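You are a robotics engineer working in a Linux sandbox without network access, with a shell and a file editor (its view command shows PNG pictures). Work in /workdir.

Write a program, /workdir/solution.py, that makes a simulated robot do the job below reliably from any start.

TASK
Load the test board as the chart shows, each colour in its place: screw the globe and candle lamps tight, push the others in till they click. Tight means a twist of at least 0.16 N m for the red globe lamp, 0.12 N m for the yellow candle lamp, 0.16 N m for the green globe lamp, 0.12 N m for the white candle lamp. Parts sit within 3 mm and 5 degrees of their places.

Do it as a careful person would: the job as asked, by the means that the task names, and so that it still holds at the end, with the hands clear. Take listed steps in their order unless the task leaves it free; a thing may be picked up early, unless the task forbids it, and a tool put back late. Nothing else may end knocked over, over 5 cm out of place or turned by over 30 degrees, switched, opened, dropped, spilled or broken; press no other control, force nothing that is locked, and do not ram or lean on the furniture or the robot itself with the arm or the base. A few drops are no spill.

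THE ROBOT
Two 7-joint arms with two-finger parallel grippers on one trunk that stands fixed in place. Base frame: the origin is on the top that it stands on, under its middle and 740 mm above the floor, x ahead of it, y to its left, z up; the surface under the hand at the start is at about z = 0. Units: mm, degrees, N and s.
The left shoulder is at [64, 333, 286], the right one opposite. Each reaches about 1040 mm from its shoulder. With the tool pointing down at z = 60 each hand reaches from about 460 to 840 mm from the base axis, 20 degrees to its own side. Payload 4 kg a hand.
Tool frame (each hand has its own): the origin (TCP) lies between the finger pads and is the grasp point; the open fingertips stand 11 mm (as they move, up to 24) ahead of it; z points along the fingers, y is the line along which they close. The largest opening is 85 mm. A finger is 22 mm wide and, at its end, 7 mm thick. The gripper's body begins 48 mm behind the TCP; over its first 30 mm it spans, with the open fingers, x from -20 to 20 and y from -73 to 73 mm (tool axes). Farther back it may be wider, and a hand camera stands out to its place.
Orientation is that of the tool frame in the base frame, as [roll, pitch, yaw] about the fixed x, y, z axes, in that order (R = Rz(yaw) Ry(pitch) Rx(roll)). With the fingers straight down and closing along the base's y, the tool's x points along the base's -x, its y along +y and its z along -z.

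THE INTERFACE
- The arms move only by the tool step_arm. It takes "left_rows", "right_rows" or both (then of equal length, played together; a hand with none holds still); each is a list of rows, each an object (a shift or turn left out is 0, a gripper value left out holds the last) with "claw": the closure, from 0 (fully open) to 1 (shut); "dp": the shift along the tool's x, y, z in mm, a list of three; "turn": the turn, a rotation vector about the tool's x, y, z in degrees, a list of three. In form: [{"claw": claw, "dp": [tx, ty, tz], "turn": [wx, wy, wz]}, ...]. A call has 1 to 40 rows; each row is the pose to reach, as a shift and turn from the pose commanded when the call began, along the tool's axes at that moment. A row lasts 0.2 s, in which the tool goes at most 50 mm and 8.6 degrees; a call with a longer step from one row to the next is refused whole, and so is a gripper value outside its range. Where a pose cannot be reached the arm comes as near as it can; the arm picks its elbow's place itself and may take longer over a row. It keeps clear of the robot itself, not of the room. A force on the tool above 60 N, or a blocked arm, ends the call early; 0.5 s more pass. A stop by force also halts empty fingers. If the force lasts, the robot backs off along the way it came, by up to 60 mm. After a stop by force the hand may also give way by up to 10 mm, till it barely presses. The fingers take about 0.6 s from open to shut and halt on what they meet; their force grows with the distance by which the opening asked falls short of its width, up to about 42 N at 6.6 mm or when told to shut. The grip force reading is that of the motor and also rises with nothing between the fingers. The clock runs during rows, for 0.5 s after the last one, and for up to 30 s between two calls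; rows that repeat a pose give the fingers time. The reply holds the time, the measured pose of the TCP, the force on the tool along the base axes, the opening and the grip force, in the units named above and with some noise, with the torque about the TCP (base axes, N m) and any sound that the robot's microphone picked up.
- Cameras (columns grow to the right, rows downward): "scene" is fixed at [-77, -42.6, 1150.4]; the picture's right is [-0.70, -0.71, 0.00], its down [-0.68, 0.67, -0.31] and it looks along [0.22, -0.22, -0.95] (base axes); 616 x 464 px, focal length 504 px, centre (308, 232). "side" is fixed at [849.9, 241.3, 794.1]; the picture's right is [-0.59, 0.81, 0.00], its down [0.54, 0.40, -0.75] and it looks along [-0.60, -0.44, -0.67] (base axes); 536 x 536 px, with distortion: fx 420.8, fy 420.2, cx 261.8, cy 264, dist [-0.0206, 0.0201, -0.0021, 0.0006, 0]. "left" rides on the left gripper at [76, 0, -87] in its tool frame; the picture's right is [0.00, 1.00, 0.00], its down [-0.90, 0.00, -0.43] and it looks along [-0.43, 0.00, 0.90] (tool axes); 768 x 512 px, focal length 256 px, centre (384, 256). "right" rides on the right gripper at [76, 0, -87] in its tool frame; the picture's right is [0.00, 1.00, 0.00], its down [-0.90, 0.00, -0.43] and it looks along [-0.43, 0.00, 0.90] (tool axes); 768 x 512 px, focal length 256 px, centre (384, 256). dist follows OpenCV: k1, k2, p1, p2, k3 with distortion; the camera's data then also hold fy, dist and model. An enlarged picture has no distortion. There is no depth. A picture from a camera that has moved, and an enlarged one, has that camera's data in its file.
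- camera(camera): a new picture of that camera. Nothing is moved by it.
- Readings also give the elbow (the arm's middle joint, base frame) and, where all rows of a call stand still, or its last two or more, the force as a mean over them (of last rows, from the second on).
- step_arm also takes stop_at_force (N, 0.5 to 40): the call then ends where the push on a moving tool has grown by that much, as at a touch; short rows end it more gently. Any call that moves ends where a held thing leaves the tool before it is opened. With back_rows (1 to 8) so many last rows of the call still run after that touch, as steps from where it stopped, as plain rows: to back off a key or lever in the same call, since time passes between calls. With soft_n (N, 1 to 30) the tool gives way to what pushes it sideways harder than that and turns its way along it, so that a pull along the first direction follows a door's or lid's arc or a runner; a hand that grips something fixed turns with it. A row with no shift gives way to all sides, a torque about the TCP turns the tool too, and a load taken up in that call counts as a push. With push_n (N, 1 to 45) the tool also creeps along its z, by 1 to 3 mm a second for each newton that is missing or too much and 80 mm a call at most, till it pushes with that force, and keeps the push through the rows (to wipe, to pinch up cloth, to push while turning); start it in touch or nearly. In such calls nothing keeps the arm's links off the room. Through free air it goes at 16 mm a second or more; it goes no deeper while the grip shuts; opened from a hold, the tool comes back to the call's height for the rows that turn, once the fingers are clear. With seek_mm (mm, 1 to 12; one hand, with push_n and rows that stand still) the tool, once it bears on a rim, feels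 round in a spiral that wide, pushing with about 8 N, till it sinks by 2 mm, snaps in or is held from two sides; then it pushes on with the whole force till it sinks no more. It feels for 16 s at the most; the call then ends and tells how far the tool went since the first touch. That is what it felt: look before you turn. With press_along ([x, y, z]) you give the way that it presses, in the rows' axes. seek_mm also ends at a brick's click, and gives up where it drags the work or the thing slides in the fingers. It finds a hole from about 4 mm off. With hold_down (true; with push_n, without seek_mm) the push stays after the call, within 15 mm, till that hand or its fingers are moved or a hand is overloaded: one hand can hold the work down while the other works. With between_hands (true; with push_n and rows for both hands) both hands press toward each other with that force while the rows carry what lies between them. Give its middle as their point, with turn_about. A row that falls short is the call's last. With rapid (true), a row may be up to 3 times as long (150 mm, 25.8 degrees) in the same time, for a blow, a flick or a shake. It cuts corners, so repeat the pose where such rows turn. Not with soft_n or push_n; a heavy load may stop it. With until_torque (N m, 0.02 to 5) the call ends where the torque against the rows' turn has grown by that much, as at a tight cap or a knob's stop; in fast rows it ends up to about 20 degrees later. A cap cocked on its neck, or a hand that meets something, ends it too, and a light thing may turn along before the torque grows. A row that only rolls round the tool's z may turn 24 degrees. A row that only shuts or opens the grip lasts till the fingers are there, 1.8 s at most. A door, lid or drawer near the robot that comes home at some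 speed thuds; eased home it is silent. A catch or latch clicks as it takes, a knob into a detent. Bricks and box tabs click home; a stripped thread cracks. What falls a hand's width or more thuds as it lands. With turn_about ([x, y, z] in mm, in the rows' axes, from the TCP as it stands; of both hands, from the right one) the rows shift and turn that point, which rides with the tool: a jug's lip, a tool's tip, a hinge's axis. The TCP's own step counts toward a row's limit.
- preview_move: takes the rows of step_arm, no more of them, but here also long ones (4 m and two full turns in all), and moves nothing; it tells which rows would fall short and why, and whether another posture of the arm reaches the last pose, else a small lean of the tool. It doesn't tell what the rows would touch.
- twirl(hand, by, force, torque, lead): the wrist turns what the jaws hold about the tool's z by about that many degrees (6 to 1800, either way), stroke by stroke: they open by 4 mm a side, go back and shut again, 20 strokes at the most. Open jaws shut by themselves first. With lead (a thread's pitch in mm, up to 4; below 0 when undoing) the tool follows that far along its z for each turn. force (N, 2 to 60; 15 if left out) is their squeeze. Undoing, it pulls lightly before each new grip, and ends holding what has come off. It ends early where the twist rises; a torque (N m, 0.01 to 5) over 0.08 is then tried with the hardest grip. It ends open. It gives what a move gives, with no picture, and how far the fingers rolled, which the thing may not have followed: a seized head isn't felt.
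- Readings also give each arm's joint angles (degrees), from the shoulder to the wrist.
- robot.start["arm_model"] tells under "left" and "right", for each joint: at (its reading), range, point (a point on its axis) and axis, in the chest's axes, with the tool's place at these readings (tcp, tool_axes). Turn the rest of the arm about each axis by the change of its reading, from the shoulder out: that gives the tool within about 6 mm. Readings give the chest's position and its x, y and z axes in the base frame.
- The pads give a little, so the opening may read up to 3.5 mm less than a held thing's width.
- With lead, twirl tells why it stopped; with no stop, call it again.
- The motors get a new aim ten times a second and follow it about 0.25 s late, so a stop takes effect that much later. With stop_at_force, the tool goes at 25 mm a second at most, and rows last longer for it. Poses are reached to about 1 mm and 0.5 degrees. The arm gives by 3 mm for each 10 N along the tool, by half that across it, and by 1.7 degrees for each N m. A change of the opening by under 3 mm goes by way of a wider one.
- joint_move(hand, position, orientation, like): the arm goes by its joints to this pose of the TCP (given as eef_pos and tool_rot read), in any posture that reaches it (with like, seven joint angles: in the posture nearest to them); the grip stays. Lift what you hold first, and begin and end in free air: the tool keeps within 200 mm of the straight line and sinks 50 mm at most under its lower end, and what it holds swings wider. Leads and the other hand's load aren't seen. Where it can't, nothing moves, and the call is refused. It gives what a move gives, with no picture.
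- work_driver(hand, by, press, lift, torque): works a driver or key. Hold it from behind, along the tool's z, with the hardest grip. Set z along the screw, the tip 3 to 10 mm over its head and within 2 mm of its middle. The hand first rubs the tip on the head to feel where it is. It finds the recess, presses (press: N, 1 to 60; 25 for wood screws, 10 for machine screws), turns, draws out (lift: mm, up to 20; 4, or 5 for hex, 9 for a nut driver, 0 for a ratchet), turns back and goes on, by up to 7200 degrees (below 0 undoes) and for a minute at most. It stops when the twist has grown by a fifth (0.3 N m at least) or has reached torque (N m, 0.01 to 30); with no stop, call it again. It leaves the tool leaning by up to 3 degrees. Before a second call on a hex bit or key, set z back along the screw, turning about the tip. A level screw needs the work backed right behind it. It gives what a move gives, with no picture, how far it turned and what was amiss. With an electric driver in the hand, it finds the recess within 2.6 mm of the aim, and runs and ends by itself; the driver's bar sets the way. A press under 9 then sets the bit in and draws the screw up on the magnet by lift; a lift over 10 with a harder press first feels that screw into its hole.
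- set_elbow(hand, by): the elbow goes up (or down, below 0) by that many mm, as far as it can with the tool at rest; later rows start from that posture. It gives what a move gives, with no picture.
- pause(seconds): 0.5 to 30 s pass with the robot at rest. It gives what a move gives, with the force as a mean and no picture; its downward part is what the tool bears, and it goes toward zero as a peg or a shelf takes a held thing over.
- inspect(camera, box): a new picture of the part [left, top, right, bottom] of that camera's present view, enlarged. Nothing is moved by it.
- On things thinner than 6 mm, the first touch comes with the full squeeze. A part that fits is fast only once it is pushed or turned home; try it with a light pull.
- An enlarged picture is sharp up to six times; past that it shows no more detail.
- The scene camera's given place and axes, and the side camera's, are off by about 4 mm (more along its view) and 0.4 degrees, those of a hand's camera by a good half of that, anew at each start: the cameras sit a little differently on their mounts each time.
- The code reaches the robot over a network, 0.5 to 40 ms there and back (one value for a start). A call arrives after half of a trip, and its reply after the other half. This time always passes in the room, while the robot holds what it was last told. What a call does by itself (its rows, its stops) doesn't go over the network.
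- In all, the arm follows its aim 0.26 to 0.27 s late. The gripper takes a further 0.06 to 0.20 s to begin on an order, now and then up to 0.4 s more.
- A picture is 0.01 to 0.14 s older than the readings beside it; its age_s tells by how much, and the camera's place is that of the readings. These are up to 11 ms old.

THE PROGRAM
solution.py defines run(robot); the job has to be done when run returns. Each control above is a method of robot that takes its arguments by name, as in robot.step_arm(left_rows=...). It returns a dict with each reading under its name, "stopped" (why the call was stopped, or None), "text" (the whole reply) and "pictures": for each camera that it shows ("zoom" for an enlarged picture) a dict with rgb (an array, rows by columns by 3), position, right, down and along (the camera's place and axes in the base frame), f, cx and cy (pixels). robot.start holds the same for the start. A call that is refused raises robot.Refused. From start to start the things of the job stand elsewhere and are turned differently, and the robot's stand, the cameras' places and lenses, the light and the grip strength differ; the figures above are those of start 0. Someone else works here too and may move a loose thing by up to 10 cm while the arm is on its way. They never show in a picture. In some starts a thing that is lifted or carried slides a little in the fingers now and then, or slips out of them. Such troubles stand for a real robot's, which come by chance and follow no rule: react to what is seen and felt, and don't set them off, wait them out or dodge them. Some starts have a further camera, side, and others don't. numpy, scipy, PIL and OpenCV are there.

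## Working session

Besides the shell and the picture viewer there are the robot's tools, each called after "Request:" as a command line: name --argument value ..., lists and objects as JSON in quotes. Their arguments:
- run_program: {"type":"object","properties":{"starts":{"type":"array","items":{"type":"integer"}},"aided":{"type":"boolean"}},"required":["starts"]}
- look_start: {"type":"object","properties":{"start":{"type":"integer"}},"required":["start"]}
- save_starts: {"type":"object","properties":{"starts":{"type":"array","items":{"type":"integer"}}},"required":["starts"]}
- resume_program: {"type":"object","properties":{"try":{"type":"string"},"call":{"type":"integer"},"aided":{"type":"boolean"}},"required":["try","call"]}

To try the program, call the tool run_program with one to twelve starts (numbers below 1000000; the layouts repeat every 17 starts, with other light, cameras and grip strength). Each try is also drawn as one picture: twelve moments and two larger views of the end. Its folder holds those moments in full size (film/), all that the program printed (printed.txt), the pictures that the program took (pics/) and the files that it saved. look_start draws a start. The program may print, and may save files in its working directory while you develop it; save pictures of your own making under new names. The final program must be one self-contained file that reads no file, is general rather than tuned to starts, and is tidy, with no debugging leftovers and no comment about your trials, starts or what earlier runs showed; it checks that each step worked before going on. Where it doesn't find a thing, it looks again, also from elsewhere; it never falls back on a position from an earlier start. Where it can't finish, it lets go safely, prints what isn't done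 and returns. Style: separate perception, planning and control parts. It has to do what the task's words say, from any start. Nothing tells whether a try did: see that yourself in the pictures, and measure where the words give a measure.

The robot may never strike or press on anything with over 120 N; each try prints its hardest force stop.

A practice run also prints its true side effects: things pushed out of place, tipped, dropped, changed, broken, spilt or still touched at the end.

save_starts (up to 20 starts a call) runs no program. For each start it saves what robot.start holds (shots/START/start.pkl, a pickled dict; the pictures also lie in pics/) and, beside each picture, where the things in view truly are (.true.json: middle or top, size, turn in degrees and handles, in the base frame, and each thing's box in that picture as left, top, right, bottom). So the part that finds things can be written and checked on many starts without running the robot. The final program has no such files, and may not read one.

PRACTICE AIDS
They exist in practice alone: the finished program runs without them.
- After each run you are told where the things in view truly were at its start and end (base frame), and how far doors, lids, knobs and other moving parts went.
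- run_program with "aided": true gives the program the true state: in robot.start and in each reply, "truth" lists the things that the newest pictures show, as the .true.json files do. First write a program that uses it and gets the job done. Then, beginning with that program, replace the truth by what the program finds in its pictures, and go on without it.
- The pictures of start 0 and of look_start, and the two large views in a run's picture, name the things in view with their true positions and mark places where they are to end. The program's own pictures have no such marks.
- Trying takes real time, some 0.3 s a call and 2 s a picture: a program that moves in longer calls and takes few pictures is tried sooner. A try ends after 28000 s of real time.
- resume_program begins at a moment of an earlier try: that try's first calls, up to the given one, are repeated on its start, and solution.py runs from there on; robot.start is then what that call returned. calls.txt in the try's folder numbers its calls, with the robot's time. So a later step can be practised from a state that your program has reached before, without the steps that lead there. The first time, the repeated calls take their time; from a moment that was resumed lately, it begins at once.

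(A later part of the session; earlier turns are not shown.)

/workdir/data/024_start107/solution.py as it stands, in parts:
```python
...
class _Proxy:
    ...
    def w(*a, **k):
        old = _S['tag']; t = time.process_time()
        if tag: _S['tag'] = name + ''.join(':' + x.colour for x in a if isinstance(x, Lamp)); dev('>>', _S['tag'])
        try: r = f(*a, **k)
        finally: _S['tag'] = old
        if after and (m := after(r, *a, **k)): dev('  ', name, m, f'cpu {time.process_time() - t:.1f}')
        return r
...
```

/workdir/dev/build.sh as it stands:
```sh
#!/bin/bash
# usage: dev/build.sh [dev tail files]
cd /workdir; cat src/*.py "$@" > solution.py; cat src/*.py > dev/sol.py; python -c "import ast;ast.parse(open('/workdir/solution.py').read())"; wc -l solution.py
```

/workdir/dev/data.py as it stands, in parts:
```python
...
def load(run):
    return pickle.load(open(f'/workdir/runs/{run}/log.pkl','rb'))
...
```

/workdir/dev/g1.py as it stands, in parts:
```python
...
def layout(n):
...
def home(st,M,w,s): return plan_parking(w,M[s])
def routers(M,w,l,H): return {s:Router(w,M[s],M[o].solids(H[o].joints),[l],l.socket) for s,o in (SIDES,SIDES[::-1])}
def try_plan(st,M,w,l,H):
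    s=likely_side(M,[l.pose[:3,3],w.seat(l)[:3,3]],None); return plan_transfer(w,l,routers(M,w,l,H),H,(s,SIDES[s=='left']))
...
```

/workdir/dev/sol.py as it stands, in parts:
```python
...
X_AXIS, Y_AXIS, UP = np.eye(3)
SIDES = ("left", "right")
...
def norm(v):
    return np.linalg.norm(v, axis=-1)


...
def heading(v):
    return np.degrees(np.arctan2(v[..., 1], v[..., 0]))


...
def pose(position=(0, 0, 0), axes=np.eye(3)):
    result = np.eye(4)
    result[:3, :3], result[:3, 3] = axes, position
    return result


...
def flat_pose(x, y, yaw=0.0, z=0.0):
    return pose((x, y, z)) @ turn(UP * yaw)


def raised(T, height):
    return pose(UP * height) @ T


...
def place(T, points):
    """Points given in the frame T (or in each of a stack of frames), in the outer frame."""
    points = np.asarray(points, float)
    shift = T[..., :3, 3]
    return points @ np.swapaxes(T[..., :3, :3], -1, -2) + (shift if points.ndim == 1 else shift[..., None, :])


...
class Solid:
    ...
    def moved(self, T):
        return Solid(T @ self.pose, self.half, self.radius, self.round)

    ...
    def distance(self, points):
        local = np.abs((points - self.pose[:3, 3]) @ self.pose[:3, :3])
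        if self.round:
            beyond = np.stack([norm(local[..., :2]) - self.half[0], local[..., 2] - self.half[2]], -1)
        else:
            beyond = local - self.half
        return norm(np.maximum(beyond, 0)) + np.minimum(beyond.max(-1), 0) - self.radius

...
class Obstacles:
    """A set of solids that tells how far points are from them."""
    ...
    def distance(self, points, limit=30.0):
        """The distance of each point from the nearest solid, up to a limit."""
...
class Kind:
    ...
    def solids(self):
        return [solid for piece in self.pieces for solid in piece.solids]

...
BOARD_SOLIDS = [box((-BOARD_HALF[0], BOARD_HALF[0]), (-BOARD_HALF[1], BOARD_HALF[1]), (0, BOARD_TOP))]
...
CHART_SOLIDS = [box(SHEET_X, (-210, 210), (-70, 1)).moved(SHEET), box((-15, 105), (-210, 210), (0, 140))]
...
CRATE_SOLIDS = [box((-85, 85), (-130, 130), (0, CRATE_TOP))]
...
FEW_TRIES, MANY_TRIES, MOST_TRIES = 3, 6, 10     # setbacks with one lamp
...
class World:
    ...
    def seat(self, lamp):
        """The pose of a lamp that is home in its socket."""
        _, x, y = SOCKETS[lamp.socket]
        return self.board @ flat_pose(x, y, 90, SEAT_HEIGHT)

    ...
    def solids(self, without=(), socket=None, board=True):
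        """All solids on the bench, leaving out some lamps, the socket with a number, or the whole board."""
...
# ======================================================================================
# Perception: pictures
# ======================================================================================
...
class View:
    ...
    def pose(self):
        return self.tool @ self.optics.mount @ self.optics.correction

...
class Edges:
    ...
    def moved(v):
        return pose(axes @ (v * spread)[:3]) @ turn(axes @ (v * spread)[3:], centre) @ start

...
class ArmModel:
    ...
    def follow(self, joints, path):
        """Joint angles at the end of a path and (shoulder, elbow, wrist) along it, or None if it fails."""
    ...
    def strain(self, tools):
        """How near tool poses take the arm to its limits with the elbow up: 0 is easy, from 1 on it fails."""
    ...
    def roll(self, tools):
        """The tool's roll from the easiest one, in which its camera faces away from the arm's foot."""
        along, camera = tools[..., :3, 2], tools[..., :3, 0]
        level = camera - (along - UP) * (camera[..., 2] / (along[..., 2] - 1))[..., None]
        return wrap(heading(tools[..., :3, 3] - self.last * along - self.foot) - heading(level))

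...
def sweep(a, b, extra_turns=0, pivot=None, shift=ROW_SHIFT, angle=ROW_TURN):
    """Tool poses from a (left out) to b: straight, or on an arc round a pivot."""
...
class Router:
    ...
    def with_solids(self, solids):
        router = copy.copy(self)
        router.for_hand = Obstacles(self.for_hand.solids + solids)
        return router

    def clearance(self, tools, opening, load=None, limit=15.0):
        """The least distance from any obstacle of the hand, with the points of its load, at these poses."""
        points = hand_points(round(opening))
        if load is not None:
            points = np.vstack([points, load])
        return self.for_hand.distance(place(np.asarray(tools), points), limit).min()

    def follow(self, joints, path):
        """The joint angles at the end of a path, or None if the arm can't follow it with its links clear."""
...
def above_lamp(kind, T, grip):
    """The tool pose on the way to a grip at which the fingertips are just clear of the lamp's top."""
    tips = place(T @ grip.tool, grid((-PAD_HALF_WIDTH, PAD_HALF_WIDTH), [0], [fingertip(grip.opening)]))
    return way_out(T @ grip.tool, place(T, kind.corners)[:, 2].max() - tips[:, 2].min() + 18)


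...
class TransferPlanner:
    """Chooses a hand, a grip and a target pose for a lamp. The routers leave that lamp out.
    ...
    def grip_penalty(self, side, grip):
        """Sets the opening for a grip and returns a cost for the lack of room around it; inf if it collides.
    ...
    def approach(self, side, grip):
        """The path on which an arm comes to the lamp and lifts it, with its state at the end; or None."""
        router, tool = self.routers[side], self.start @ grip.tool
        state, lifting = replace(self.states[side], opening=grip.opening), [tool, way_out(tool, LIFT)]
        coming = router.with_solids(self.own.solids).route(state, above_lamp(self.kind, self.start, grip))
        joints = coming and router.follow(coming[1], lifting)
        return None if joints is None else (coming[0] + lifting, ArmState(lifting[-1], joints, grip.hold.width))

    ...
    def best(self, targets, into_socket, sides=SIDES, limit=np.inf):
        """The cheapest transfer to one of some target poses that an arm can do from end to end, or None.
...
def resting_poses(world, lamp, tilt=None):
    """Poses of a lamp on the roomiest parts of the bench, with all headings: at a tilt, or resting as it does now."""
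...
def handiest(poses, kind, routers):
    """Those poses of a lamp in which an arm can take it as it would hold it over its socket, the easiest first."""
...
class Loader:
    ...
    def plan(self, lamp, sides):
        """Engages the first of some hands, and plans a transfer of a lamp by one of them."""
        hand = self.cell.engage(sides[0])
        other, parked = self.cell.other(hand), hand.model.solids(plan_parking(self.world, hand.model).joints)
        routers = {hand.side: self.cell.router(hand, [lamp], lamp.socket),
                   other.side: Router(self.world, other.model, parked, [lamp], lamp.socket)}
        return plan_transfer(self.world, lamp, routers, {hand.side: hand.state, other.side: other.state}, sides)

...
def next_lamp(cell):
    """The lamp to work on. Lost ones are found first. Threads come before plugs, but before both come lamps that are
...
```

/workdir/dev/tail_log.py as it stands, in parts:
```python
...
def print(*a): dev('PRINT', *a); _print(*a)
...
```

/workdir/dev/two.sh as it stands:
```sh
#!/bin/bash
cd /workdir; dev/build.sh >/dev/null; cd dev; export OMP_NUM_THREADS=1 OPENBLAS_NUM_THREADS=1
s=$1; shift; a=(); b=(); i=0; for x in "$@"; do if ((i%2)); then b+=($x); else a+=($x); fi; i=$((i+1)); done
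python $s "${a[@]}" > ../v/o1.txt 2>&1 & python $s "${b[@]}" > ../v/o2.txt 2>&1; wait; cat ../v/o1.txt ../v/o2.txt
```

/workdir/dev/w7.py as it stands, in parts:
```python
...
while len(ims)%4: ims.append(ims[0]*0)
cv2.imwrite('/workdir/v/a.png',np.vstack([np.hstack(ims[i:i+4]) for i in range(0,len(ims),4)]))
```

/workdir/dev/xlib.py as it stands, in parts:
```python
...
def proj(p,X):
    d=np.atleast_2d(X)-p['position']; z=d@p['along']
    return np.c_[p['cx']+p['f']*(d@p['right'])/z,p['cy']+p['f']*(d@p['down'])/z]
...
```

```bash
cd /workdir/dev; cat > g8.py <<'E'
"Monte Carlo of fresh layouts (standing lamps): plans only. args layout:first_seed:count"
from g1 import *
def fresh(w,M,rng):
    by=w.board[1,3]
    for l in w.lamps: l.pose=None; l.done=False; l.tries=0; l.blocked=False
    fixed=Obstacles([s for s in w.solids()]+w.columns); chart=Obstacles([s.moved(w.chart) for s in CHART_SOLIDS])
    board=Obstacles([s.moved(w.board) for s in BOARD_SOLIDS])
    for l in rng.permutation(w.lamps):
        side=1 if l.colour in 'black purple orange yellow green' else -1
        while True:
            p=np.array([rng.uniform(45,560),by+side*rng.uniform(-30,500),0]); T=flat_pose(*p[:2],rng.uniform(0,360))
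            if min(norm(p-M[s].foot) for s in SIDES)<88 or norm(p)<86 or chart.distance(p[None]+UP*10,50)[0]<33 or board.distance(p[None]+UP*10,50)[0]<8: continue
            if any(o.pose is not None and norm(o.pose[:2,3]-p[:2])<50 for o in w.lamps): continue
            if fixed.distance(place(T,l.kind.skin)).min()<4: continue
            l.pose=T; break
if __name__=='__main__':
  for a in sys.argv[1:]:
    n,s0,cnt=map(int,a.split(':')); st,M,w=layout(n); H={s:home(st,M,w,s) for s in SIDES}
    for seed in range(s0,s0+cnt):
        rng=np.random.default_rng(n+100*seed); fresh(w,M,rng); t=time.time(); o=[]; start=[l.pose for l in w.lamps]
        class C: world=w; models=M; active=None
        while l:=next_lamp(C):
            tr=try_plan(st,M,w,l,H)
            if not tr:
                o.append(f'{l.colour}X{l.pose[:2,3]}'); l.tries+=3; l.blocked=True
                if l.tries>=MOST_TRIES: pickle.dump((n,l.colour,[(k.pose,k.done) for k in w.lamps]),open(f'/workdir/v/fail_{n}_{seed}_{l.colour}.pkl','wb'))
                continue
            C.active=tr.side
            for k in w.lamps: k.blocked=False
            if tr.cost>6 or not tr.into_socket: o.append(f'{l.colour}{l.pose[:2,3]}{tr.side[0]}{tr.grip.lean:.0f}c{tr.cost:.1f}'+('' if tr.into_socket else '>'))
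            if tr.into_socket: l.pose=w.seat(l); l.done=True
            else: l.tries+=1; l.pose=tr.target
        bad=[l.colour for l in w.lamps if not l.done]
        print(n,seed,f'by{w.board[1,3]:.0f} {time.time()-t:.0f}s','FAIL '+','.join(bad) if bad else 'ok',' '.join(o[:5]),flush=True)
E
rm -f ../v/fail_*; export OMP_NUM_THREADS=1 OPENBLAS_NUM_THREADS=1
(timeout 560 python g8.py $(for n in 0 2 4 6 8 10 12 14 16; do echo $n:1:8; done) > ../v/o1.txt 2>&1 &  timeout 560 python g8.py $(for n in 1 3 5 7 9 11 13 15; do echo $n:1:8; done) > ../v/o2.txt 2>&1; wait); cat ../v/o1.txt ../v/o2.txt | wc -l; cat ../v/o1.txt ../v/o2.txt | grep -v 's ok $' | cut -c1-200
```

```text
136
2 1 by-50 2s FAIL pink pinkX[ 521. -547.] pinkX[ 521. -547.] pinkX[ 521. -547.] pinkX[ 521. -547.]
2 7 by-50 2s ok blue[ 155. -321.]l45c9.3
8 5 by250 3s ok orange[ 93. 415.]l45c2.2>
12 3 by150 3s ok orange[ 50. 442.]l45c2.3>
16 2 by0 6s ok orange[ 87. 447.]l36c1.4>
1 6 by-150 4s ok blue[  55. -433.]r45c2.1>
9 1 by-150 2s ok black[141. 295.]l63c5.3>
9 7 by-150 2s FAIL teal tealX[ 522. -513.] tealX[ 522. -513.] tealX[ 522. -513.] tealX[ 522. -513.]
11 1 by100 2s ok teal[ 138. -275.]l45c6.2
13 2 by-50 3s FAIL pink pinkX[ 520. -526.] pinkX[ 520. -526.] pinkX[ 520. -526.] pinkX[ 520. -526.]
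13 8 by-50 6s FAIL yellow yellowX[ 97. 411.] yellowX[ 97. 411.] yellowX[ 97. 411.] yellowX[ 97. 411.]
```

```bash
cd /workdir/dev; export OMP_NUM_THREADS=1; python - <<'E'
from g1 import *
import collections
d=[];c=[]
for n in range(17):
    st,M,w=layout(n); by=w.board[1,3]; cr=Obstacles([s.moved(w.crate if w.crate is not None else flat_pose(620,by-460,-2)) for s in CRATE_SOLIDS])
    for l in w.lamps:
        if l.pose is None: continue
        d.append((round(cr.distance(l.pose[None,:3,3]*(1,1,0)+UP*10,400)[0]),n,l.colour))
        for s in SIDES:
            v=l.pose[:2,3]-M[s].foot[:2]
            if norm(v)<135: c.append((round(norm(v)),round(heading(v)*np.sign(M[s].foot[1])),n,l.colour,by))
print(sorted(d)[:6]); print(sorted(c))
n,col,state=pickle.load(open('/workdir/v/fail_13_8_yellow.pkl','rb')); st,M,w=layout(n); H={s:home(st,M,w,s) for s in SIDES}
for l,(T,dn) in zip(w.lamps,state): l.pose,l.done=T,dn
l=[k for k in w.lamps if k.colour==col][0]; R=routers(M,w,l,H); P=TransferPlanner(l.kind,l.pose,R,H); tg=resting_poses(w,l)
print(len(P.grips),len(tg))
tools=l.pose@np.array([g.tool for g in P.grips])
for s in SIDES:
    stn=np.maximum(M[s].strain(tools),M[s].strain(raised(tools,70))); ok=np.flatnonzero(stn<0.95); print(s,len(ok),stn.min())
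    pen=[(P.grip_penalty(s,P.grips[i]),i) for i in ok]; good=[i for p,i in pen if p<np.inf]; print(' room',len(good),[(round(P.grips[i].lean),round(heading(tools[i][:3,2])),round(stn[i],2),P.approach(s,P.grips[i]) is not None) for i in good[:30]])
print(P.best(tg,False), len(handiest(tg,l.kind,R)))
E
```

```text
[(51, 0, 'teal'), (58, 6, 'pink'), (72, 5, 'blue'), (82, 5, 'teal'), (83, 2, 'blue'), (94, 10, 'teal')]
[(90, -39, 2, 'teal', np.float64(-50.0)), (94, 25, 16, 'purple', np.float64(0.0)), (95, 66, 2, 'white', np.float64(-50.0)), (100, -36, 16, 'black', np.float64(0.0)), (109, 0, 7, 'blue', np.float64(50.0)), (111, -84, 10, 'green', np.float64(50.0)), (112, -6, 13, 'green', np.float64(-50.0)), (115, -40, 15, 'orange', np.float64(50.0)), (116, 61, 3, 'orange', np.float64(200.0)), (120, -38, 14, 'red', np.float64(150.0)), (120, 48, 1, 'white', np.float64(-150.0)), (122, 26, 14, 'green', np.float64(150.0)), (123, -48, 3, 'white', np.float64(200.0)), (133, -59, 7, 'red', np.float64(50.0))]
408 120
left 127 0.0
 room 5 [(54, -132, np.float64(0.0), False), (63, -132, np.float64(0.0), False), (45, -117, np.float64(0.0), False), (54, -117, np.float64(0.0), False), (45, -102, np.float64(0.0), False)]
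right 146 0.0
 room 0 []
None 96
```

```bash
cd /workdir/dev; export OMP_NUM_THREADS=1; cat > g9.py <<'E'
"standing lamps round an arm's column: which have a plan. args layout:colour"
from g1 import *
for a in sys.argv[1:]:
    n,col=a.split(':'); st,M,w=layout(n); H={s:home(st,M,w,s) for s in SIDES}; by=w.board[1,3]
    l=[k for k in w.lamps if k.colour==col][0]
    for k in w.lamps: k.pose=w.seat(k) if (k.kind.lead and not l.kind.lead) else None; k.done=True
    l.done=False; fixed=Obstacles(w.solids([l])); s='left' if col in 'black purple orange yellow green' else 'right'; sg=np.sign(M[s].foot[1])
    for r in (88,95,105,120):
        o=''
        for b in range(-120,121,15):
            p=M[s].foot+r*np.array([np.cos(np.radians(b)),sg*np.sin(np.radians(b)),0]); l.pose=flat_pose(*p[:2],37*b+r); l.tries=0
            if p[0]<40 or fixed.distance(place(l.pose,l.kind.skin)).min()<6 or abs(p[1]-by)>500: o+='   .'; continue
            tr=try_plan(st,M,w,l,H); o+='   X' if not tr else f' {tr.side[0]}{min(tr.cost,9):.0f}'+(' ' if tr.into_socket else '>')
        print(a,f'by{by:4.0f} r{r:3d}',o,flush=True)
E
echo "                        $(for b in $(seq -120 15 120); do printf '%4d' $b; done)"; ./two.sh g9.py 13:yellow 13:green 13:black 13:purple 13:orange 16:yellow 8:green 8:black 8:purple 8:orange
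```

```text
                        -120-105 -90 -75 -60 -45 -30 -15   0  15  30  45  60  75  90 105 120
13:yellow by -50 r 88    .   . l5  r4  r3  r3  r3  r3  r3  l4  l4  l4    X   X   X   .   .
13:yellow by -50 r 95    .   . r3  r3  r3  r3  r2  r2  r3  l4  l4  l4  l4  l8    X   .   .
13:yellow by -50 r105    .   . r2  r2  r2  r2  r2  r2  r2  r2  l3  l3  l4  l6  l6>   .   .
13:yellow by -50 r120    .   . r2  r2  r2  r2  r2  r2  r2  r2  l3  l3  l3  l3    .   .   .
13:black by -50 r 88    .   . r5  r4  r3  r2  r2  r2  l4> l3> l3> l4>   X   X   X   .   .
13:black by -50 r 95    .   . l4  r3  r2  r2  r2  r2  l4  l4  l4  l4    X   X   X   .   .
13:black by -50 r105    .   . l3  r2  r2  r2  r2  r2  r3  r2  r2  r4    X   X   X   .   .
13:black by -50 r120    .   . r1  r1  r1  r1  r1  r2  r1  r1  l3  l4  l4  l4    .   .   .
13:orange by -50 r 88    .   . l3  l3  l3  l3  l3  l2  l2  l3  l3  l3>   X   X   X   .   .
13:orange by -50 r 95    .   . l2  l2  r2  r2  r2  r2  l2  l2  l2  l2>   X   X   X   .   .
13:orange by -50 r105    .   . r2  l2  r2  r2  r2  r1  r1  l2  l2  l2  l3  l9> l8>   .   .
13:orange by -50 r120    .   . r1  r1  r1  r0  r0  r0  r1  l2  l2  l2  l2> l2>   .   .   .
8:green by 250 r 88    .   . l5  l5  r3  r3  r3  r3  r3    X l6  l5  l5  l5  l5    .   .
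8:green by 250 r 95    .   . l4  r3  r3  r3  r2  r2  r3  l4  l4  l4  l4  l4  l4    .   .
8:green by 250 r105    .   . r2  r3  r2  r2  r2  r2  r2  r3  l3  l3  l3  l3  l3    .   .
8:green by 250 r120    .   . r2  r2  r2  r2  r2  r2  r2  r2  l3  l3  l3  l3  l3    .   .
8:purple by 250 r 88    .   . r4  r2  r2  r1  r1  r3  r3  r4  l3> l2> l2> l2> l2>   .   .
8:purple by 250 r 95    .   . r2  r1  r1  r1  r1  r1  r1  l3> l2> l2> l2> l2> l2>   .   .
8:purple by 250 r105    .   . r2  r1  r1  r1  r1  r1  r1  r1  r3  l3  l3  l3  l3    .   .
8:purple by 250 r120    .   . r1  r0  r0  r0  r0  r0  r1  r1  r3  l3  l3  l2  l2    .   .
13:green by -50 r 88    .   . l5  l5  r3  r3  r3  r3  r3  l5  l5  l5    X   X   X   .   .
13:green by -50 r 95    .   . l4  r3  r3  r3  r2  r2  r3  l4  l4  l4  l4>   X   X   .   .
13:green by -50 r105    .   . r2  r3  r2  r2  r2  r2  r2  r3  l3  l3  l6  l7>   X   .   .
13:green by -50 r120    .   . r2  r2  r2  r2  r2  r2  r2  r2  l3  l3  l3  l6    .   .   .
13:purple by -50 r 88    .   . l2  l2  r2  r1  r1  r2  r2  l2  l2  l7> l4> l5>   X   .   .
13:purple by -50 r 95    .   . r2  r1  r1  r1  r1  r1  r1  r2  l2  l2  l2> l3> l3>   .   .
13:purple by -50 r105    .   . r1  r1  r1  r1  r1  r1  r1  r1  r1  l2  l3> l3> l6>   .   .
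13:purple by -50 r120    .   . r1  r1  r0  r0  r0  r0  r0  r1  r1  l2  l1> l1>   .   .   .
16:yellow by   0 r 88    .   . l5  r4  r3  r3  r3  r3  r3  l4  l4  l4  l4    X   X   .   .
16:yellow by   0 r 95    .   . r3  r3  r3  r2  r2  r2  r3  l4  l4  l4  l4  l4  l2>   .   .
16:yellow by   0 r105    .   . r2  r2  r2  r2  r2  r2  r2  r2  r3  l3  l3  l4  l6    .   .
16:yellow by   0 r120    .   . r2  r2  r2  r2  r2  r2  r2  r2  r3  l3  l3  l3  l3    .   .
8:black by 250 r 88    .   . l6> l4> l4> l4> r5> r5>   X   X l3> l3> l3> l3> l3>   .   .
8:black by 250 r 95    .   . l4  l4  l4  l4  l4  r6  r6  r6  l4  l4  l4  l4  l4    .   .
8:black by 250 r105    .   . l3  l3  l3  l3  l4  r4  r3  r3  l3  l3  l3  l3  l3    .   .
8:black by 250 r120    .   . l3  l3  l3  r2  r2  r2  r2  r2  l3  l3  l3  l3  l3    .   .
8:orange by 250 r 88    .   . r5  r5  r2  r2  r2  r2  r1>   X l4> l3> l3> l3> l3>   .   .
8:orange by 250 r 95    .   . r3  r2  r1  r1  r1  r1  r1    X l2> l2> l2> l2> l2>   .   .
8:orange by 250 r105    .   . r2  r1  r1  r1  r1  r1  r1  r2  r3  l2> l2> l2> l2>   .   .
8:orange by 250 r120    .   . r1  r0  r0  r0  r0  r0  r1  r1  r4  r5  l1> l7  l7    .   .
```

```bash
cd /workdir/dev; export OMP_NUM_THREADS=1; cat > g10.py <<'E'
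from g1 import *
def why(n,col,r,b,side='left'):
    st,M,w=layout(n); H={s:home(st,M,w,s) for s in SIDES}
    l=[k for k in w.lamps if k.colour==col][0]
    for k in w.lamps: k.pose=w.seat(k) if (k.kind.lead and not l.kind.lead) else None; k.done=True
    l.done=False; p=M['left'].foot+r*np.array([np.cos(np.radians(b)),np.sin(np.radians(b)),0]); l.pose=flat_pose(*p[:2],37*b+r)
    R=routers(M,w,l,H); P=TransferPlanner(l.kind,l.pose,R,H); tools=l.pose@np.array([g.tool for g in P.grips]); print('==',n,col,r,b,p)
    for s in SIDES:
        stn=np.maximum(M[s].strain(tools),M[s].strain(raised(tools,70))); k=0
        for i in np.flatnonzero(stn<0.95):
            g=P.grips[i]
            if P.grip_penalty(s,g)==np.inf: continue
            top=above_lamp(l.kind,l.pose,g); r2=R[s].with_solids(P.own.solids); res=M[s].follow(H[s].joints,sweep(H[s].tool,raised(top,60),pivot=M[s].foot)+[top,tools[i]])
            gap=None
            if res is not None:
                bones=res[1][-3:]; links=bones[:,:2]+np.linspace(0,1,9)[:,None,None,None]*(bones[:,1:]-bones[:,:2]); gap=round(R[s].for_links.distance(links,200.).min())
            k+=1
            if k<7: print(' ',s,'lean %.0f head %.0f roll %.0f strain %.2f'%(g.lean,heading(tools[i][:3,2]),M[s].roll(tools[i]),stn[i]),'open',g.opening,'clear',[round(r2.clearance([raised(top,h)],g.opening),1) for h in (0,25,50,80)],'links',gap,P.approach(s,g) is not None)
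if __name__=='__main__':
    why(13,'yellow',88,60); why(13,'black',105,60); why(13,'orange',95,75); why(8,'green',88,15); why(8,'orange',95,15)
E
python g10.py
```

```text
== 13 yellow 88 60 [104. 406.   0.]
  left lean 45 head -122 roll 1 strain 0.00 open 56.5 clear [np.float64(7.3), np.float64(7.3), np.float64(7.3), np.float64(-2.1)] links 53 False
  left lean 54 head -122 roll 1 strain 0.00 open 56.5 clear [np.float64(15.0), np.float64(15.0), np.float64(14.4), np.float64(-0.1)] links 25 False
  left lean 63 head -122 roll 0 strain 0.00 open 56.5 clear [np.float64(10.9), np.float64(10.9), np.float64(10.9), np.float64(1.8)] links 3 False
  left lean 54 head -107 roll -3 strain 0.00 open 56.5 clear [np.float64(6.9), np.float64(6.9), np.float64(6.9), np.float64(-2.8)] links -3 False
  left lean 54 head -137 roll 4 strain 0.00 open 56.5 clear [np.float64(12.3), np.float64(12.3), np.float64(10.5), np.float64(-4.1)] links 68 False
  left lean 63 head -137 roll 4 strain 0.00 open 56.5 clear [np.float64(13.0), np.float64(13.0), np.float64(13.0), np.float64(-0.7)] links 50 False
== 13 black 105 60 [113. 421.   0.]
  left lean 45 head -105 roll -5 strain 0.00 open 49 clear [np.float64(11.8), np.float64(11.8), np.float64(10.7), np.float64(-0.0)] links 11 False
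  left lean 45 head -105 roll -5 strain 0.00 open 49 clear [np.float64(11.8), np.float64(11.8), np.float64(10.7), np.float64(-0.0)] links 11 False
  left lean 45 head -105 roll -5 strain 0.00 open 54.4 clear [np.float64(12.1), np.float64(12.1), np.float64(11.0), np.float64(0.0)] links 11 False
== 13 orange 95 75 [ 85. 422.   0.]
  left lean 45 head -115 roll 3 strain 0.00 open 70.3 clear [np.float64(15.0), np.float64(15.0), np.float64(11.4), np.float64(11.4)] links 25 False
  left lean 45 head -85 roll -6 strain 0.00 open 70.3 clear [np.float64(8.2), np.float64(8.2), np.float64(7.8), np.float64(7.8)] links 5 False
== 8 green 88 15 [145. 353.   0.]
== 8 orange 95 15 [152. 355.   0.]
```

```bash
cd /workdir/dev; python - <<'E'
from g1 import *
ims=[]
for n in (13,2,16,1,7,10):
    st,M,w=layout(n); by=w.board[1,3]; p=st['pictures']['scene']; a=p['rgb'][:,:,::-1].copy()
    for dy,z,c in((650,0,(0,255,255)),(700,0,(255,0,255)),(700,-740,(0,0,255)),(800,-740,(255,0,0))):
        px,_=proj(p,np.array([(x,by+dy,z) for x in (-100,300,725,1100)],float)); cv2.polylines(a,[np.int32(px)],False,c,1)
    cv2.putText(a,f'{n} by{by:.0f}',(300,20),0,.6,(0,255,255),2); ims.append(cv2.resize(a,(462,348),interpolation=cv2.INTER_AREA))
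cv2.imwrite('/workdir/v/a.png',np.vstack([np.hstack(ims[i:i+3]) for i in (0,3)]))
E
```

```text
(no output)
```

View /workdir/v/a.png

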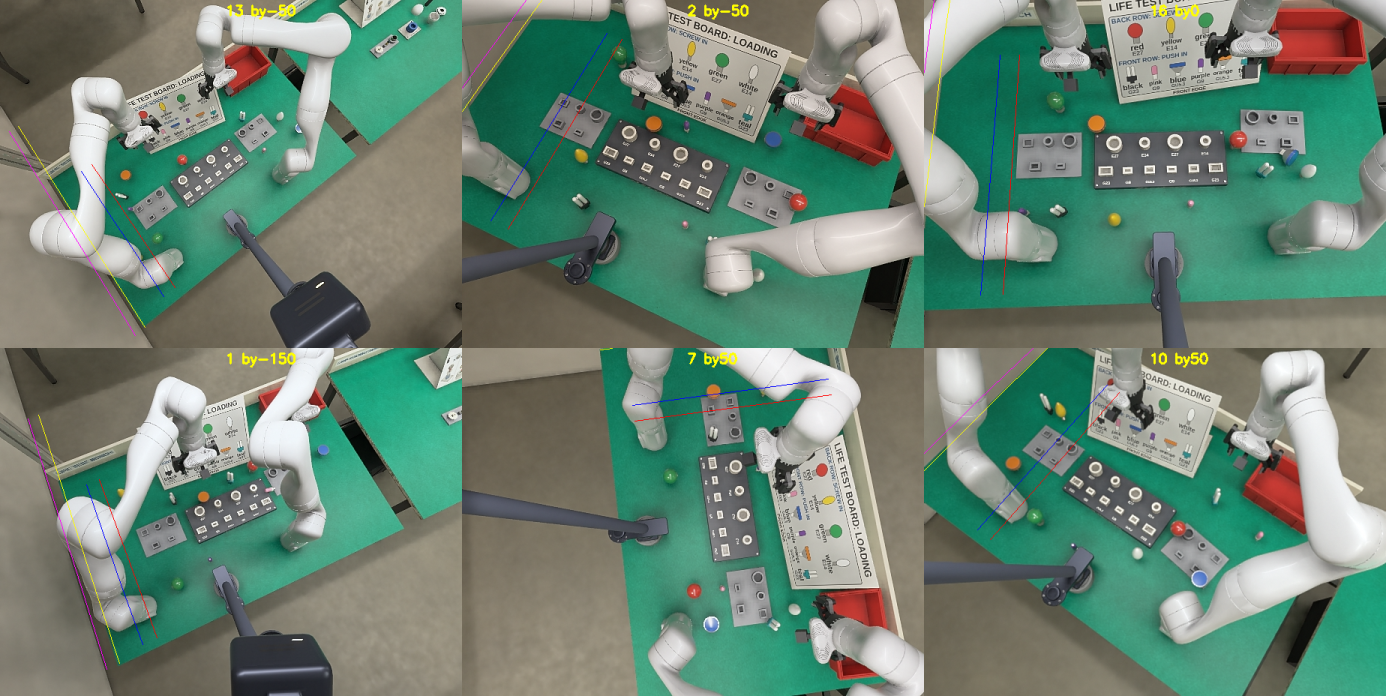

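```bash
cd /workdir; cat src/20_view.py src/22_search.py
```

```text
# ======================================================================================
# Perception: pictures
# ======================================================================================

# Each pixel gets one of these labels. Hues: (from, to, least saturation), with the bench's mat at MAT_HUE.
MAT_HUE, MAT_VALUE = 160.0, 0.5
HUES = {"red": (-12, 15, 0.4), "orange": (16, 39, 0.3), "yellow": (39, 66, 0.35), "green": (90, 146, 0.3),
        "mat": (146, 173, 0.25), "teal": (173, 203, 0.3), "blue": (205, 245, 0.18), "purple": (252, 305, 0.2),
        "pink": (312, 348, 0.13)}
LABEL = {name: i for i, name in enumerate(("hidden", "grey", "white", "black", *HUES, "known"))}


def weights(default=0.0, **by_label):
    """A table of values by label. Hidden pixels count nothing."""
    return np.array([0.0] + [by_label.get(name, default) for name in list(LABEL)[1:]], np.float32)


def to_hsv(rgb):
    return cv2.cvtColor(rgb.astype(np.float32), cv2.COLOR_RGB2HSV)


def camera_pose(picture):
    return pose(picture["position"], np.transpose([picture[k] for k in ("right", "down", "along")]))


@dataclass(eq=False)
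class Optics:
    """What has been learnt about a camera: how it sits on its mount, and its colours."""
    mount: np.ndarray       # its given pose on the tool, or in the room
    correction: np.ndarray = field(default_factory=lambda: np.eye(4))
    gains: np.ndarray = field(default_factory=lambda: np.full(3, 1 / 255, np.float32))
    hue_shift: float = 0.0

    def balance(self, pictures):
        """Sets the gains so that pale things on the mat are neutral and the mat has its usual hue and brightness."""
        rgb = np.vstack([picture[::4, ::4] for picture in pictures]) / 255
        hue, saturation, value = np.moveaxis(to_hsv(rgb), -1, 0)
        mat = (np.abs(hue - MAT_HUE) < 22) & (saturation > 0.35) & (value > 0.2)
        if mat.mean() < 0.01:
            return
        level = np.median(value[mat])
        pale = (saturation < 0.25) & (value > level) & (value < 0.97) & (ndimage.uniform_filter(1.0 * mat, 15) > 0.45)
        white = np.median(rgb[pale] / rgb[pale][:, 1:2], axis=0) if pale.sum() > 30 else np.ones(3)
        self.gains = (MAT_VALUE / level / white / 255).astype(np.float32)
        self.hue_shift = MAT_HUE - np.median(to_hsv(rgb / white)[mat][:, 0])

    def labels(self, rgb):
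        hue, saturation, value = np.moveaxis(to_hsv(cv2.GaussianBlur(rgb * self.gains, (0, 0), 0.7)), -1, 0)
        hue = hue + self.hue_shift * (np.abs(hue - MAT_HUE) < 50)
        hue = np.where(hue > 348, hue - 360, hue)
        labels = np.full(hue.shape, LABEL["grey"], np.uint8)
        for name, (low, high, least) in HUES.items():
            labels[(hue >= low) & (hue < high) & (saturation > least)] = LABEL[name]
        mat = (labels == LABEL["mat"]).astype(np.float32)
        light = (cv2.blur(value * mat, (151, 151)) + 0.02 * MAT_VALUE) / (cv2.blur(mat, (151, 151)) + 0.02)
        labels[(labels == LABEL["grey"]) & (value > 1.33 * light)] = LABEL["white"]
        labels[(value < 0.58 * light) & (value * saturation < 0.065)] = LABEL["black"]
        return labels


class View:
    """A picture with its camera's pose. Fingers and arms in front of the scene are labelled as hidden."""

    def __init__(self, picture, optics, arms=(), tool=np.eye(4), opening=None):
        self.rgb, self.optics, self.tool = picture["rgb"], optics, tool
        self.focal, self.centre = picture["f"], np.array([picture["cx"], picture["cy"]]) - 0.5
        self.size = np.array(self.rgb.shape[1::-1])
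        shapes = [solid.corners() for solid in arms]
        for bounds, outline in () if opening is None else hand_parts(opening):
            shapes.append(place(tool, [(x, *p) for x in bounds for p in outline]))
        self.covered = self.stencil(shapes, grow=0.012 * self.focal)
        self.marked = None      # the labels without what the fixtures account for

    @property
    def pose(self):
        return self.tool @ self.optics.mount @ self.optics.correction

    @property
    def eye(self):
        return self.pose[:3, 3]

    def labels(self):
        return self.optics.labels(self.rgb) * ~self.covered

    def forget_labels(self):
        self.marked = None
        vars(self).pop("labels", None)

    def project(self, points):
        local = place(inverse(self.pose), points)
        return self.centre + self.focal * local[..., :2] / np.maximum(local[..., 2:], 1e-3)

    def pixel_size(self, point):
        """How many mm one pixel spans at a point."""
        return max((point - self.eye) @ self.pose[:3, 2], 1.0) / self.focal

    def stencil(self, shapes, grow=0.0):
        """The pixels that convex shapes, each given by its corners, would cover."""
        mask = np.zeros(self.rgb.shape[:2], np.uint8)
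        for corners in shapes:
            corners = corners[place(inverse(self.pose), corners)[:, 2] > 5]
            if len(corners) > 2:
                hull = cv2.convexHull(np.round(np.clip(self.project(corners), -2e4, 2e4)).astype(np.int32))
                cv2.fillConvexPoly(mask, hull, 1)
                if grow:
                    cv2.polylines(mask, [hull], True, 1, int(2 * grow) + 1)
        return mask > 0

    def lookup(self, pixels, image=None):
        """The labels (or the values of another image) at pixels; 0 outside the picture."""
        image = self.labels if image is None else image
        u, v = np.moveaxis(np.floor(np.clip(pixels, -9, 9999) + 0.5).astype(np.int32), -1, 0)
        inside = (u >= 0) & (v >= 0) & (u < self.size[0]) & (v < self.size[1])
        return image[v * inside, u * inside] * inside

    def tones(self, pixels):
        """Colours at rows of pixels, as brightness and two chroma values that shadows change little."""
        rgb = cv2.remap(self.rgb, pixels.astype(np.float32), None, cv2.INTER_LINEAR) * self.optics.gains
        total = rgb.sum(-1, keepdims=True) + 0.25
        chroma = rgb @ np.array([(1.3, -1.3, 0), (-1.0, -1.0, 2.0)]).T / total
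        return np.concatenate([0.8 * np.sqrt(total), chroma], -1)


# ======================================================================================
# Perception: finding things
# ======================================================================================

class Pattern:
    """Points on and around a thing, each with a table of how well the labels suit it."""

    def __init__(self, groups):
        self.points = np.vstack([points for points, _, _ in groups])
        self.tables = np.vstack([np.tile(table * share / len(points), (len(points), 1))
                                 for points, table, share in groups])
        self.tables /= sum(share for _, _, share in groups)

    def score(self, views, poses, images=None):
        """How well the views agree with the thing in each pose: about 1 if well, 0 or less if not."""
        scores, rows = [], np.arange(len(self.points))
        for some in np.array_split(np.asarray(poses), len(poses) * len(rows) // 200000 + 1):
            points, total, count = place(some, self.points), 0.0, 0.3
            for view, image in zip(views, images or [None] * len(views)):
                labels = view.lookup(view.project(points), image)
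                total, count = total + self.tables[rows, labels], count + (labels > 0)
            scores.append((total / count).sum(-1))
        return np.concatenate(scores)


def climb(score, start, spread, pivot=(0, 0, 0), rounds=6):
    """Random search for the best pose near a start, with a spread in x, y, z and in the turns about them.
    Returns (score, pose)."""
    random, best = np.random.default_rng(0), start
    for scale in 0.7 ** np.arange(rounds):
        steps = random.normal(size=(120, 6)) * spread * scale
        steps = np.vstack([steps, -steps])
        centre = place(best, pivot)
        scores = score(nudged(best, steps, centre))
        best = nudged(best, steps[np.argsort(scores)[-15:]].mean(0, keepdims=True), centre)[0]
    return score(best[None])[0], best


def nudged(T, steps, centre):
    """A pose shifted and turned about a centre by each of some steps."""
    turns = Rotation.from_rotvec(steps[:, 3:], degrees=True).as_matrix()
    poses = np.tile(T, (len(steps), 1, 1))
    poses[:, :3, :3] = turns @ T[:3, :3]
    poses[:, :3, 3] = turns @ (T[:3, 3] - centre) + centre + steps[:, :3]
    return poses


def distinct(points, scores, apart, count):
    """Indices of the best-scoring points that lie apart from each other."""
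    scores, picked = np.array(scores, float), []
    while len(picked) < count and scores.max(initial=-np.inf) > -np.inf:
        picked.append(scores.argmax())
        scores[norm(points - points[picked[-1]]) < apart] = -np.inf
    return picked


def rectangle(half, z, step=25.0, centre=(0, 0)):
    """Points round a level rectangle."""
    xs, ys = (spaced(-h, h, step) for h in half)
    rim = np.vstack([grid(xs, ys[[0, -1]]), grid(xs[[0, -1]], ys[1:-1])]) + centre
    return np.column_stack([rim, np.full(len(rim), z)])


def socket_rim(number, inset=0.0, count=32):
    """Points round the top edge of a socket in the board's frame, with the outward direction at each."""
    kind, x, y = SOCKETS[number]
    if kind.lead:
        around = np.radians(np.arange(count) * 360 / count)
        outward = rim = np.column_stack([np.cos(around), np.sin(around)])
    else:
        outward = np.repeat([(1, 0), (0, 1), (-1, 0), (0, -1)], count // 4, axis=0)
        rim = outward + outward[:, ::-1] * np.tile(np.linspace(-0.75, 0.75, count // 4), 4)[:, None]
    points = rim * np.subtract(kind.socket_half, inset) + (x, y)
    return np.column_stack([points, np.full(count, kind.socket_top)]), np.column_stack([outward, np.zeros(count)])


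PALE = weights(-0.5, grey=1, white=1, black=0.5, mat=-1)
MAT = weights(0, grey=-0.5, white=-0.5, mat=1)
WHITE, NOT_WHITE = weights(-0.3, white=1, mat=-1), weights(0, grey=1, black=1, white=-1, mat=-1)
SOCKET_TOPS = [(np.vstack([socket_rim(i, 3, 8)[0] for i in range(len(SOCKETS))]), WHITE, 1)]
BOARD = Pattern(SOCKET_TOPS + [(rectangle(np.subtract(BOARD_HALF, 6), BOARD_TOP, 40), NOT_WHITE, 0.7),
                               (grid([0], np.arange(-160, 161, 40), [BOARD_TOP]), NOT_WHITE, 0.3),
                               (rectangle(np.add(BOARD_HALF, 12), 10, 40), MAT, 1)])
CHART = Pattern([(place(SHEET, rectangle((141, 203), 0, 40, (156, 0))), weights(-0.5, white=1, grey=0.3, mat=-1), 1),
                 (place(SHEET, np.array([(x, y, 0) for x, y in CHART_CELLS])), weights(1, white=0, grey=0, mat=-1), 1),
                 (place(SHEET, grid([-10], np.arange(-200, 201, 40), [5])), MAT, 0.5),
                 (place(SHEET, grid(np.arange(15, 100, 20), (-220, 220), [0])), MAT, 0.5)])
CRATE = Pattern([(rectangle(np.subtract(CRATE_HALF, 8), CRATE_TOP), weights(-1, red=1), 1),
                 (rectangle(np.subtract(CRATE_HALF, 20), 5, 40), weights(-1, red=1), 0.5),
                 (rectangle(np.add(CRATE_HALF, 14), CRATE_TOP), weights(0.6, red=-1), 0.5)])
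CARRIER = Pattern([(rectangle(np.subtract(CARRIER_HALF, 6), CARRIER_TOP), PALE, 1),
                   (rectangle(np.add(CARRIER_HALF, 7), CARRIER_TOP / 2), MAT, 1),
                   (np.array([(x, y, 10) for x, y, _ in CARRIER_HOLDERS]), weights(0, black=1), 0.2)])


def find_upright(pattern, views, xs, ys, yaws, least, count=1):
    """The poses of things that stand flat on the bench, searched on a grid of places and headings."""
    centres = grid(xs, ys, [0])
    poses = np.tile([turn(UP * yaw) for yaw in yaws], (len(centres), 1, 1))
    poses[:, :3, 3] = np.repeat(centres, len(yaws), axis=0)
    seeds = poses[distinct(poses[:, :3, 3], pattern.score(views, poses), 60, count + 3)]
    fits = [climb(lambda some: pattern.score(views, some), T, (10, 10, 0, 0, 0, 5)) for T in seeds]
    best = distinct(np.array([T[:3, 3] for _, T in fits]), [score for score, _ in fits], 120, count)
    return [fits[i][1] for i in best if fits[i][0] > least]


def find_fixtures(world, views):
    """Looks for the board, the chart and the crate where they are not yet known."""
    if world.board is None:
        world.board = next(iter(find_upright(BOARD, views, range(180, 440, 20), range(-500, 501, 20),
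                                             range(-30, 31, 10), 0.35)), None)
    if world.board is None:
        return
    y = int(world.board[1, 3])
    if world.chart is None:
        world.chart = next(iter(find_upright(CHART, views, range(480, 680, 20), range(y - 500, y + 500, 20),
                                             range(-30, 31, 10), 0.35)), None)
    if world.crate is None:
        world.crate = next(iter(find_upright(CRATE, views, range(400, 700, 30), range(y - 600, y + 600, 30),
                                             range(-90, 90, 22), 0.2)), None)


def find_carriers(world, views):
    y = int(world.board[1, 3])
    ys = [v for v in range(y - 560, y + 561, 25) if abs(v - y) > BOARD_HALF[1]]
    found = find_upright(CARRIER, views, range(120, 500, 25), ys, range(-90, 90, 20), 0.4, count=2)
    both_ways = [np.array([T, T @ turn(UP * 180)]) for T in found]
    world.carriers = [poses[CARRIER.score(views, poses).argmax()] for poses in both_ways]


def read_chart(world, views):
    """Gives each lamp the socket at whose place the chart draws its colour. Returns whether all are clear."""
    patch = grid((-4, 0, 4), (-4, 0, 4), [0])
    sheet = (world.chart @ SHEET)[None]
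    facing = [view for view in views if angle_between(view.eye - sheet[0, :3, 3], sheet[0, :3, 2]) < 72]
    for kind in KINDS if facing else ():
        lamps = [lamp for lamp in world.lamps if lamp.kind is kind]
        orders = list(itertools.permutations(i for i, socket in enumerate(SOCKETS) if socket[0] is kind))
        scores = [Pattern([(patch + (*CHART_CELLS[i], 0), weights(0, **{lamp.colour: 1}), 1)
                           for lamp, i in zip(lamps, order)]).score(facing, sheet)[0] for order in orders]
        if np.ptp(scores) > 0.2:
            for lamp, number in zip(lamps, orders[np.argmax(scores)]):
                lamp.socket = number
    return all(lamp.socket is not None for lamp in world.lamps)


NEUTRALS = {"white": dict(white=1, grey=0.6, black=-0.2), "black": dict(white=-0.3, grey=0.5, black=1),
            "metal": dict(white=0.5, grey=0.5, black=0.5, mat=-0.6),
            "mirror": dict(white=0.5, grey=0.5, black=0.4, mat=0)}


@functools.lru_cache(maxsize=None)
def suits(finish, colour):
    """How well each label suits a piece of a lamp. Glossy lamps blend their colour with that of the mat."""
    if finish == "own" and colour in HUES:
        low, high = sorted((HUES[colour][0], MAT_HUE))
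        table = {name: 0.3 for name, hues in HUES.items() if low < hues[0] < high and colour != "pink"}
        table.update({"white": 0.1, "grey": 0, "known": -0.5, colour: 1})
    else:
        table = {colour: 0.1, "known": -0.1, **NEUTRALS[colour if finish == "own" else finish]}
    return weights(-0.2, **{"mat": -1, **table, **({TWIN[colour]: -0.6} if finish == "own" else {})})


def mark_known(view, world):
    """The labels of a view, with those that the bench's fixtures account for changed to known or hidden."""
    labels = view.labels.copy()
    neutral = np.isin(labels, [LABEL[name] for name in ("grey", "white", "black")])

    def covers(T, solids, grow=4.0):
        corners = [place(T, solid.corners()) for solid in solids] if T is not None else []
        return view.stencil(corners, min(grow / view.pixel_size(corners[0][0]), 20)) if corners else False

    rays = grid(*map(np.arange, labels.shape))[:, ::-1] - view.centre
    rays = np.column_stack([rays, np.full(len(rays), view.focal)]) @ view.pose[:3, :3].T
    x, y = (view.eye[:2] + rays[:, :2] * view.eye[2] / np.maximum(-rays[:, 2:], 1e-6)).T.reshape(2, *labels.shape)
    known = (x < BENCH_X[0] + 8) | (x > BENCH_X[1] - 8) | (np.abs(y - world.board[1, 3]) > BENCH_HALF_WIDTH - 8)
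    known |= covers(world.board, BOARD_SOLIDS) & (labels != LABEL["white"])
    for carrier in world.carriers:
        known |= covers(carrier, CARRIER_SOLIDS) & (labels == LABEL["grey"])
    labels[neutral & (known | covers(world.board, SOCKET_SOLIDS, 2.0))] = LABEL["known"]
    hidden = covers(world.crate, CRATE_SOLIDS, 8.0) & (neutral | (labels == LABEL["red"]))
    hidden |= covers(np.eye(4), POST_SOLIDS + world.columns) & (neutral | (labels == LABEL["blue"]))
    hidden |= covers(world.chart, CHART_SOLIDS) & (labels != LABEL["mat"])
    return labels * ~hidden
```

```bash
cd /workdir; grep -nE 'print\(|open\(|pickle|truth|import |TODO|start [0-9]|trial|debug' solution.py; grep -n '^# [A-Z]' solution.py | head -30; awk 'length>120' solution.py | wc -l
```

```text
6:import collections
7:import contextlib
8:import copy
9:import functools
10:import heapq
11:import itertools
12:from dataclasses import dataclass, field, replace
14:import cv2
15:import numpy as np
16:from scipy import ndimage
17:from scipy.optimize import least_squares
18:from scipy.spatial import ConvexHull
19:from scipy.spatial.transform import Rotation
2579:            print(f"Setback: {setback}.")
2598:    print("Not done: " + ", ".join(left) + "." if left else "All lamps are in their sockets.")
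22:# Geometry
185:# The shapes of the lamps, of the things around them and of the robot's hands
339:# The board's frame: x from its front row to its back row, y to the left along the rows.
350:# The chart is an A3 sheet on a slanted stand. On the sheet x runs up the slope and y to the left.
364:# The trunk's post stands at the origin. The bench has a low back board, and walls may stand beside it.
513:# Perception: pictures
516:# Each pixel gets one of these labels. Hues: (from, to, least saturation), with the bench's mat at MAT_HUE.
637:# Perception: finding things
823:# Perception: measuring by edges
1243:# Planning
1250:# How the tool may lean from a lamp's top toward its base:
1868:# Control
2060:# The job
0
```

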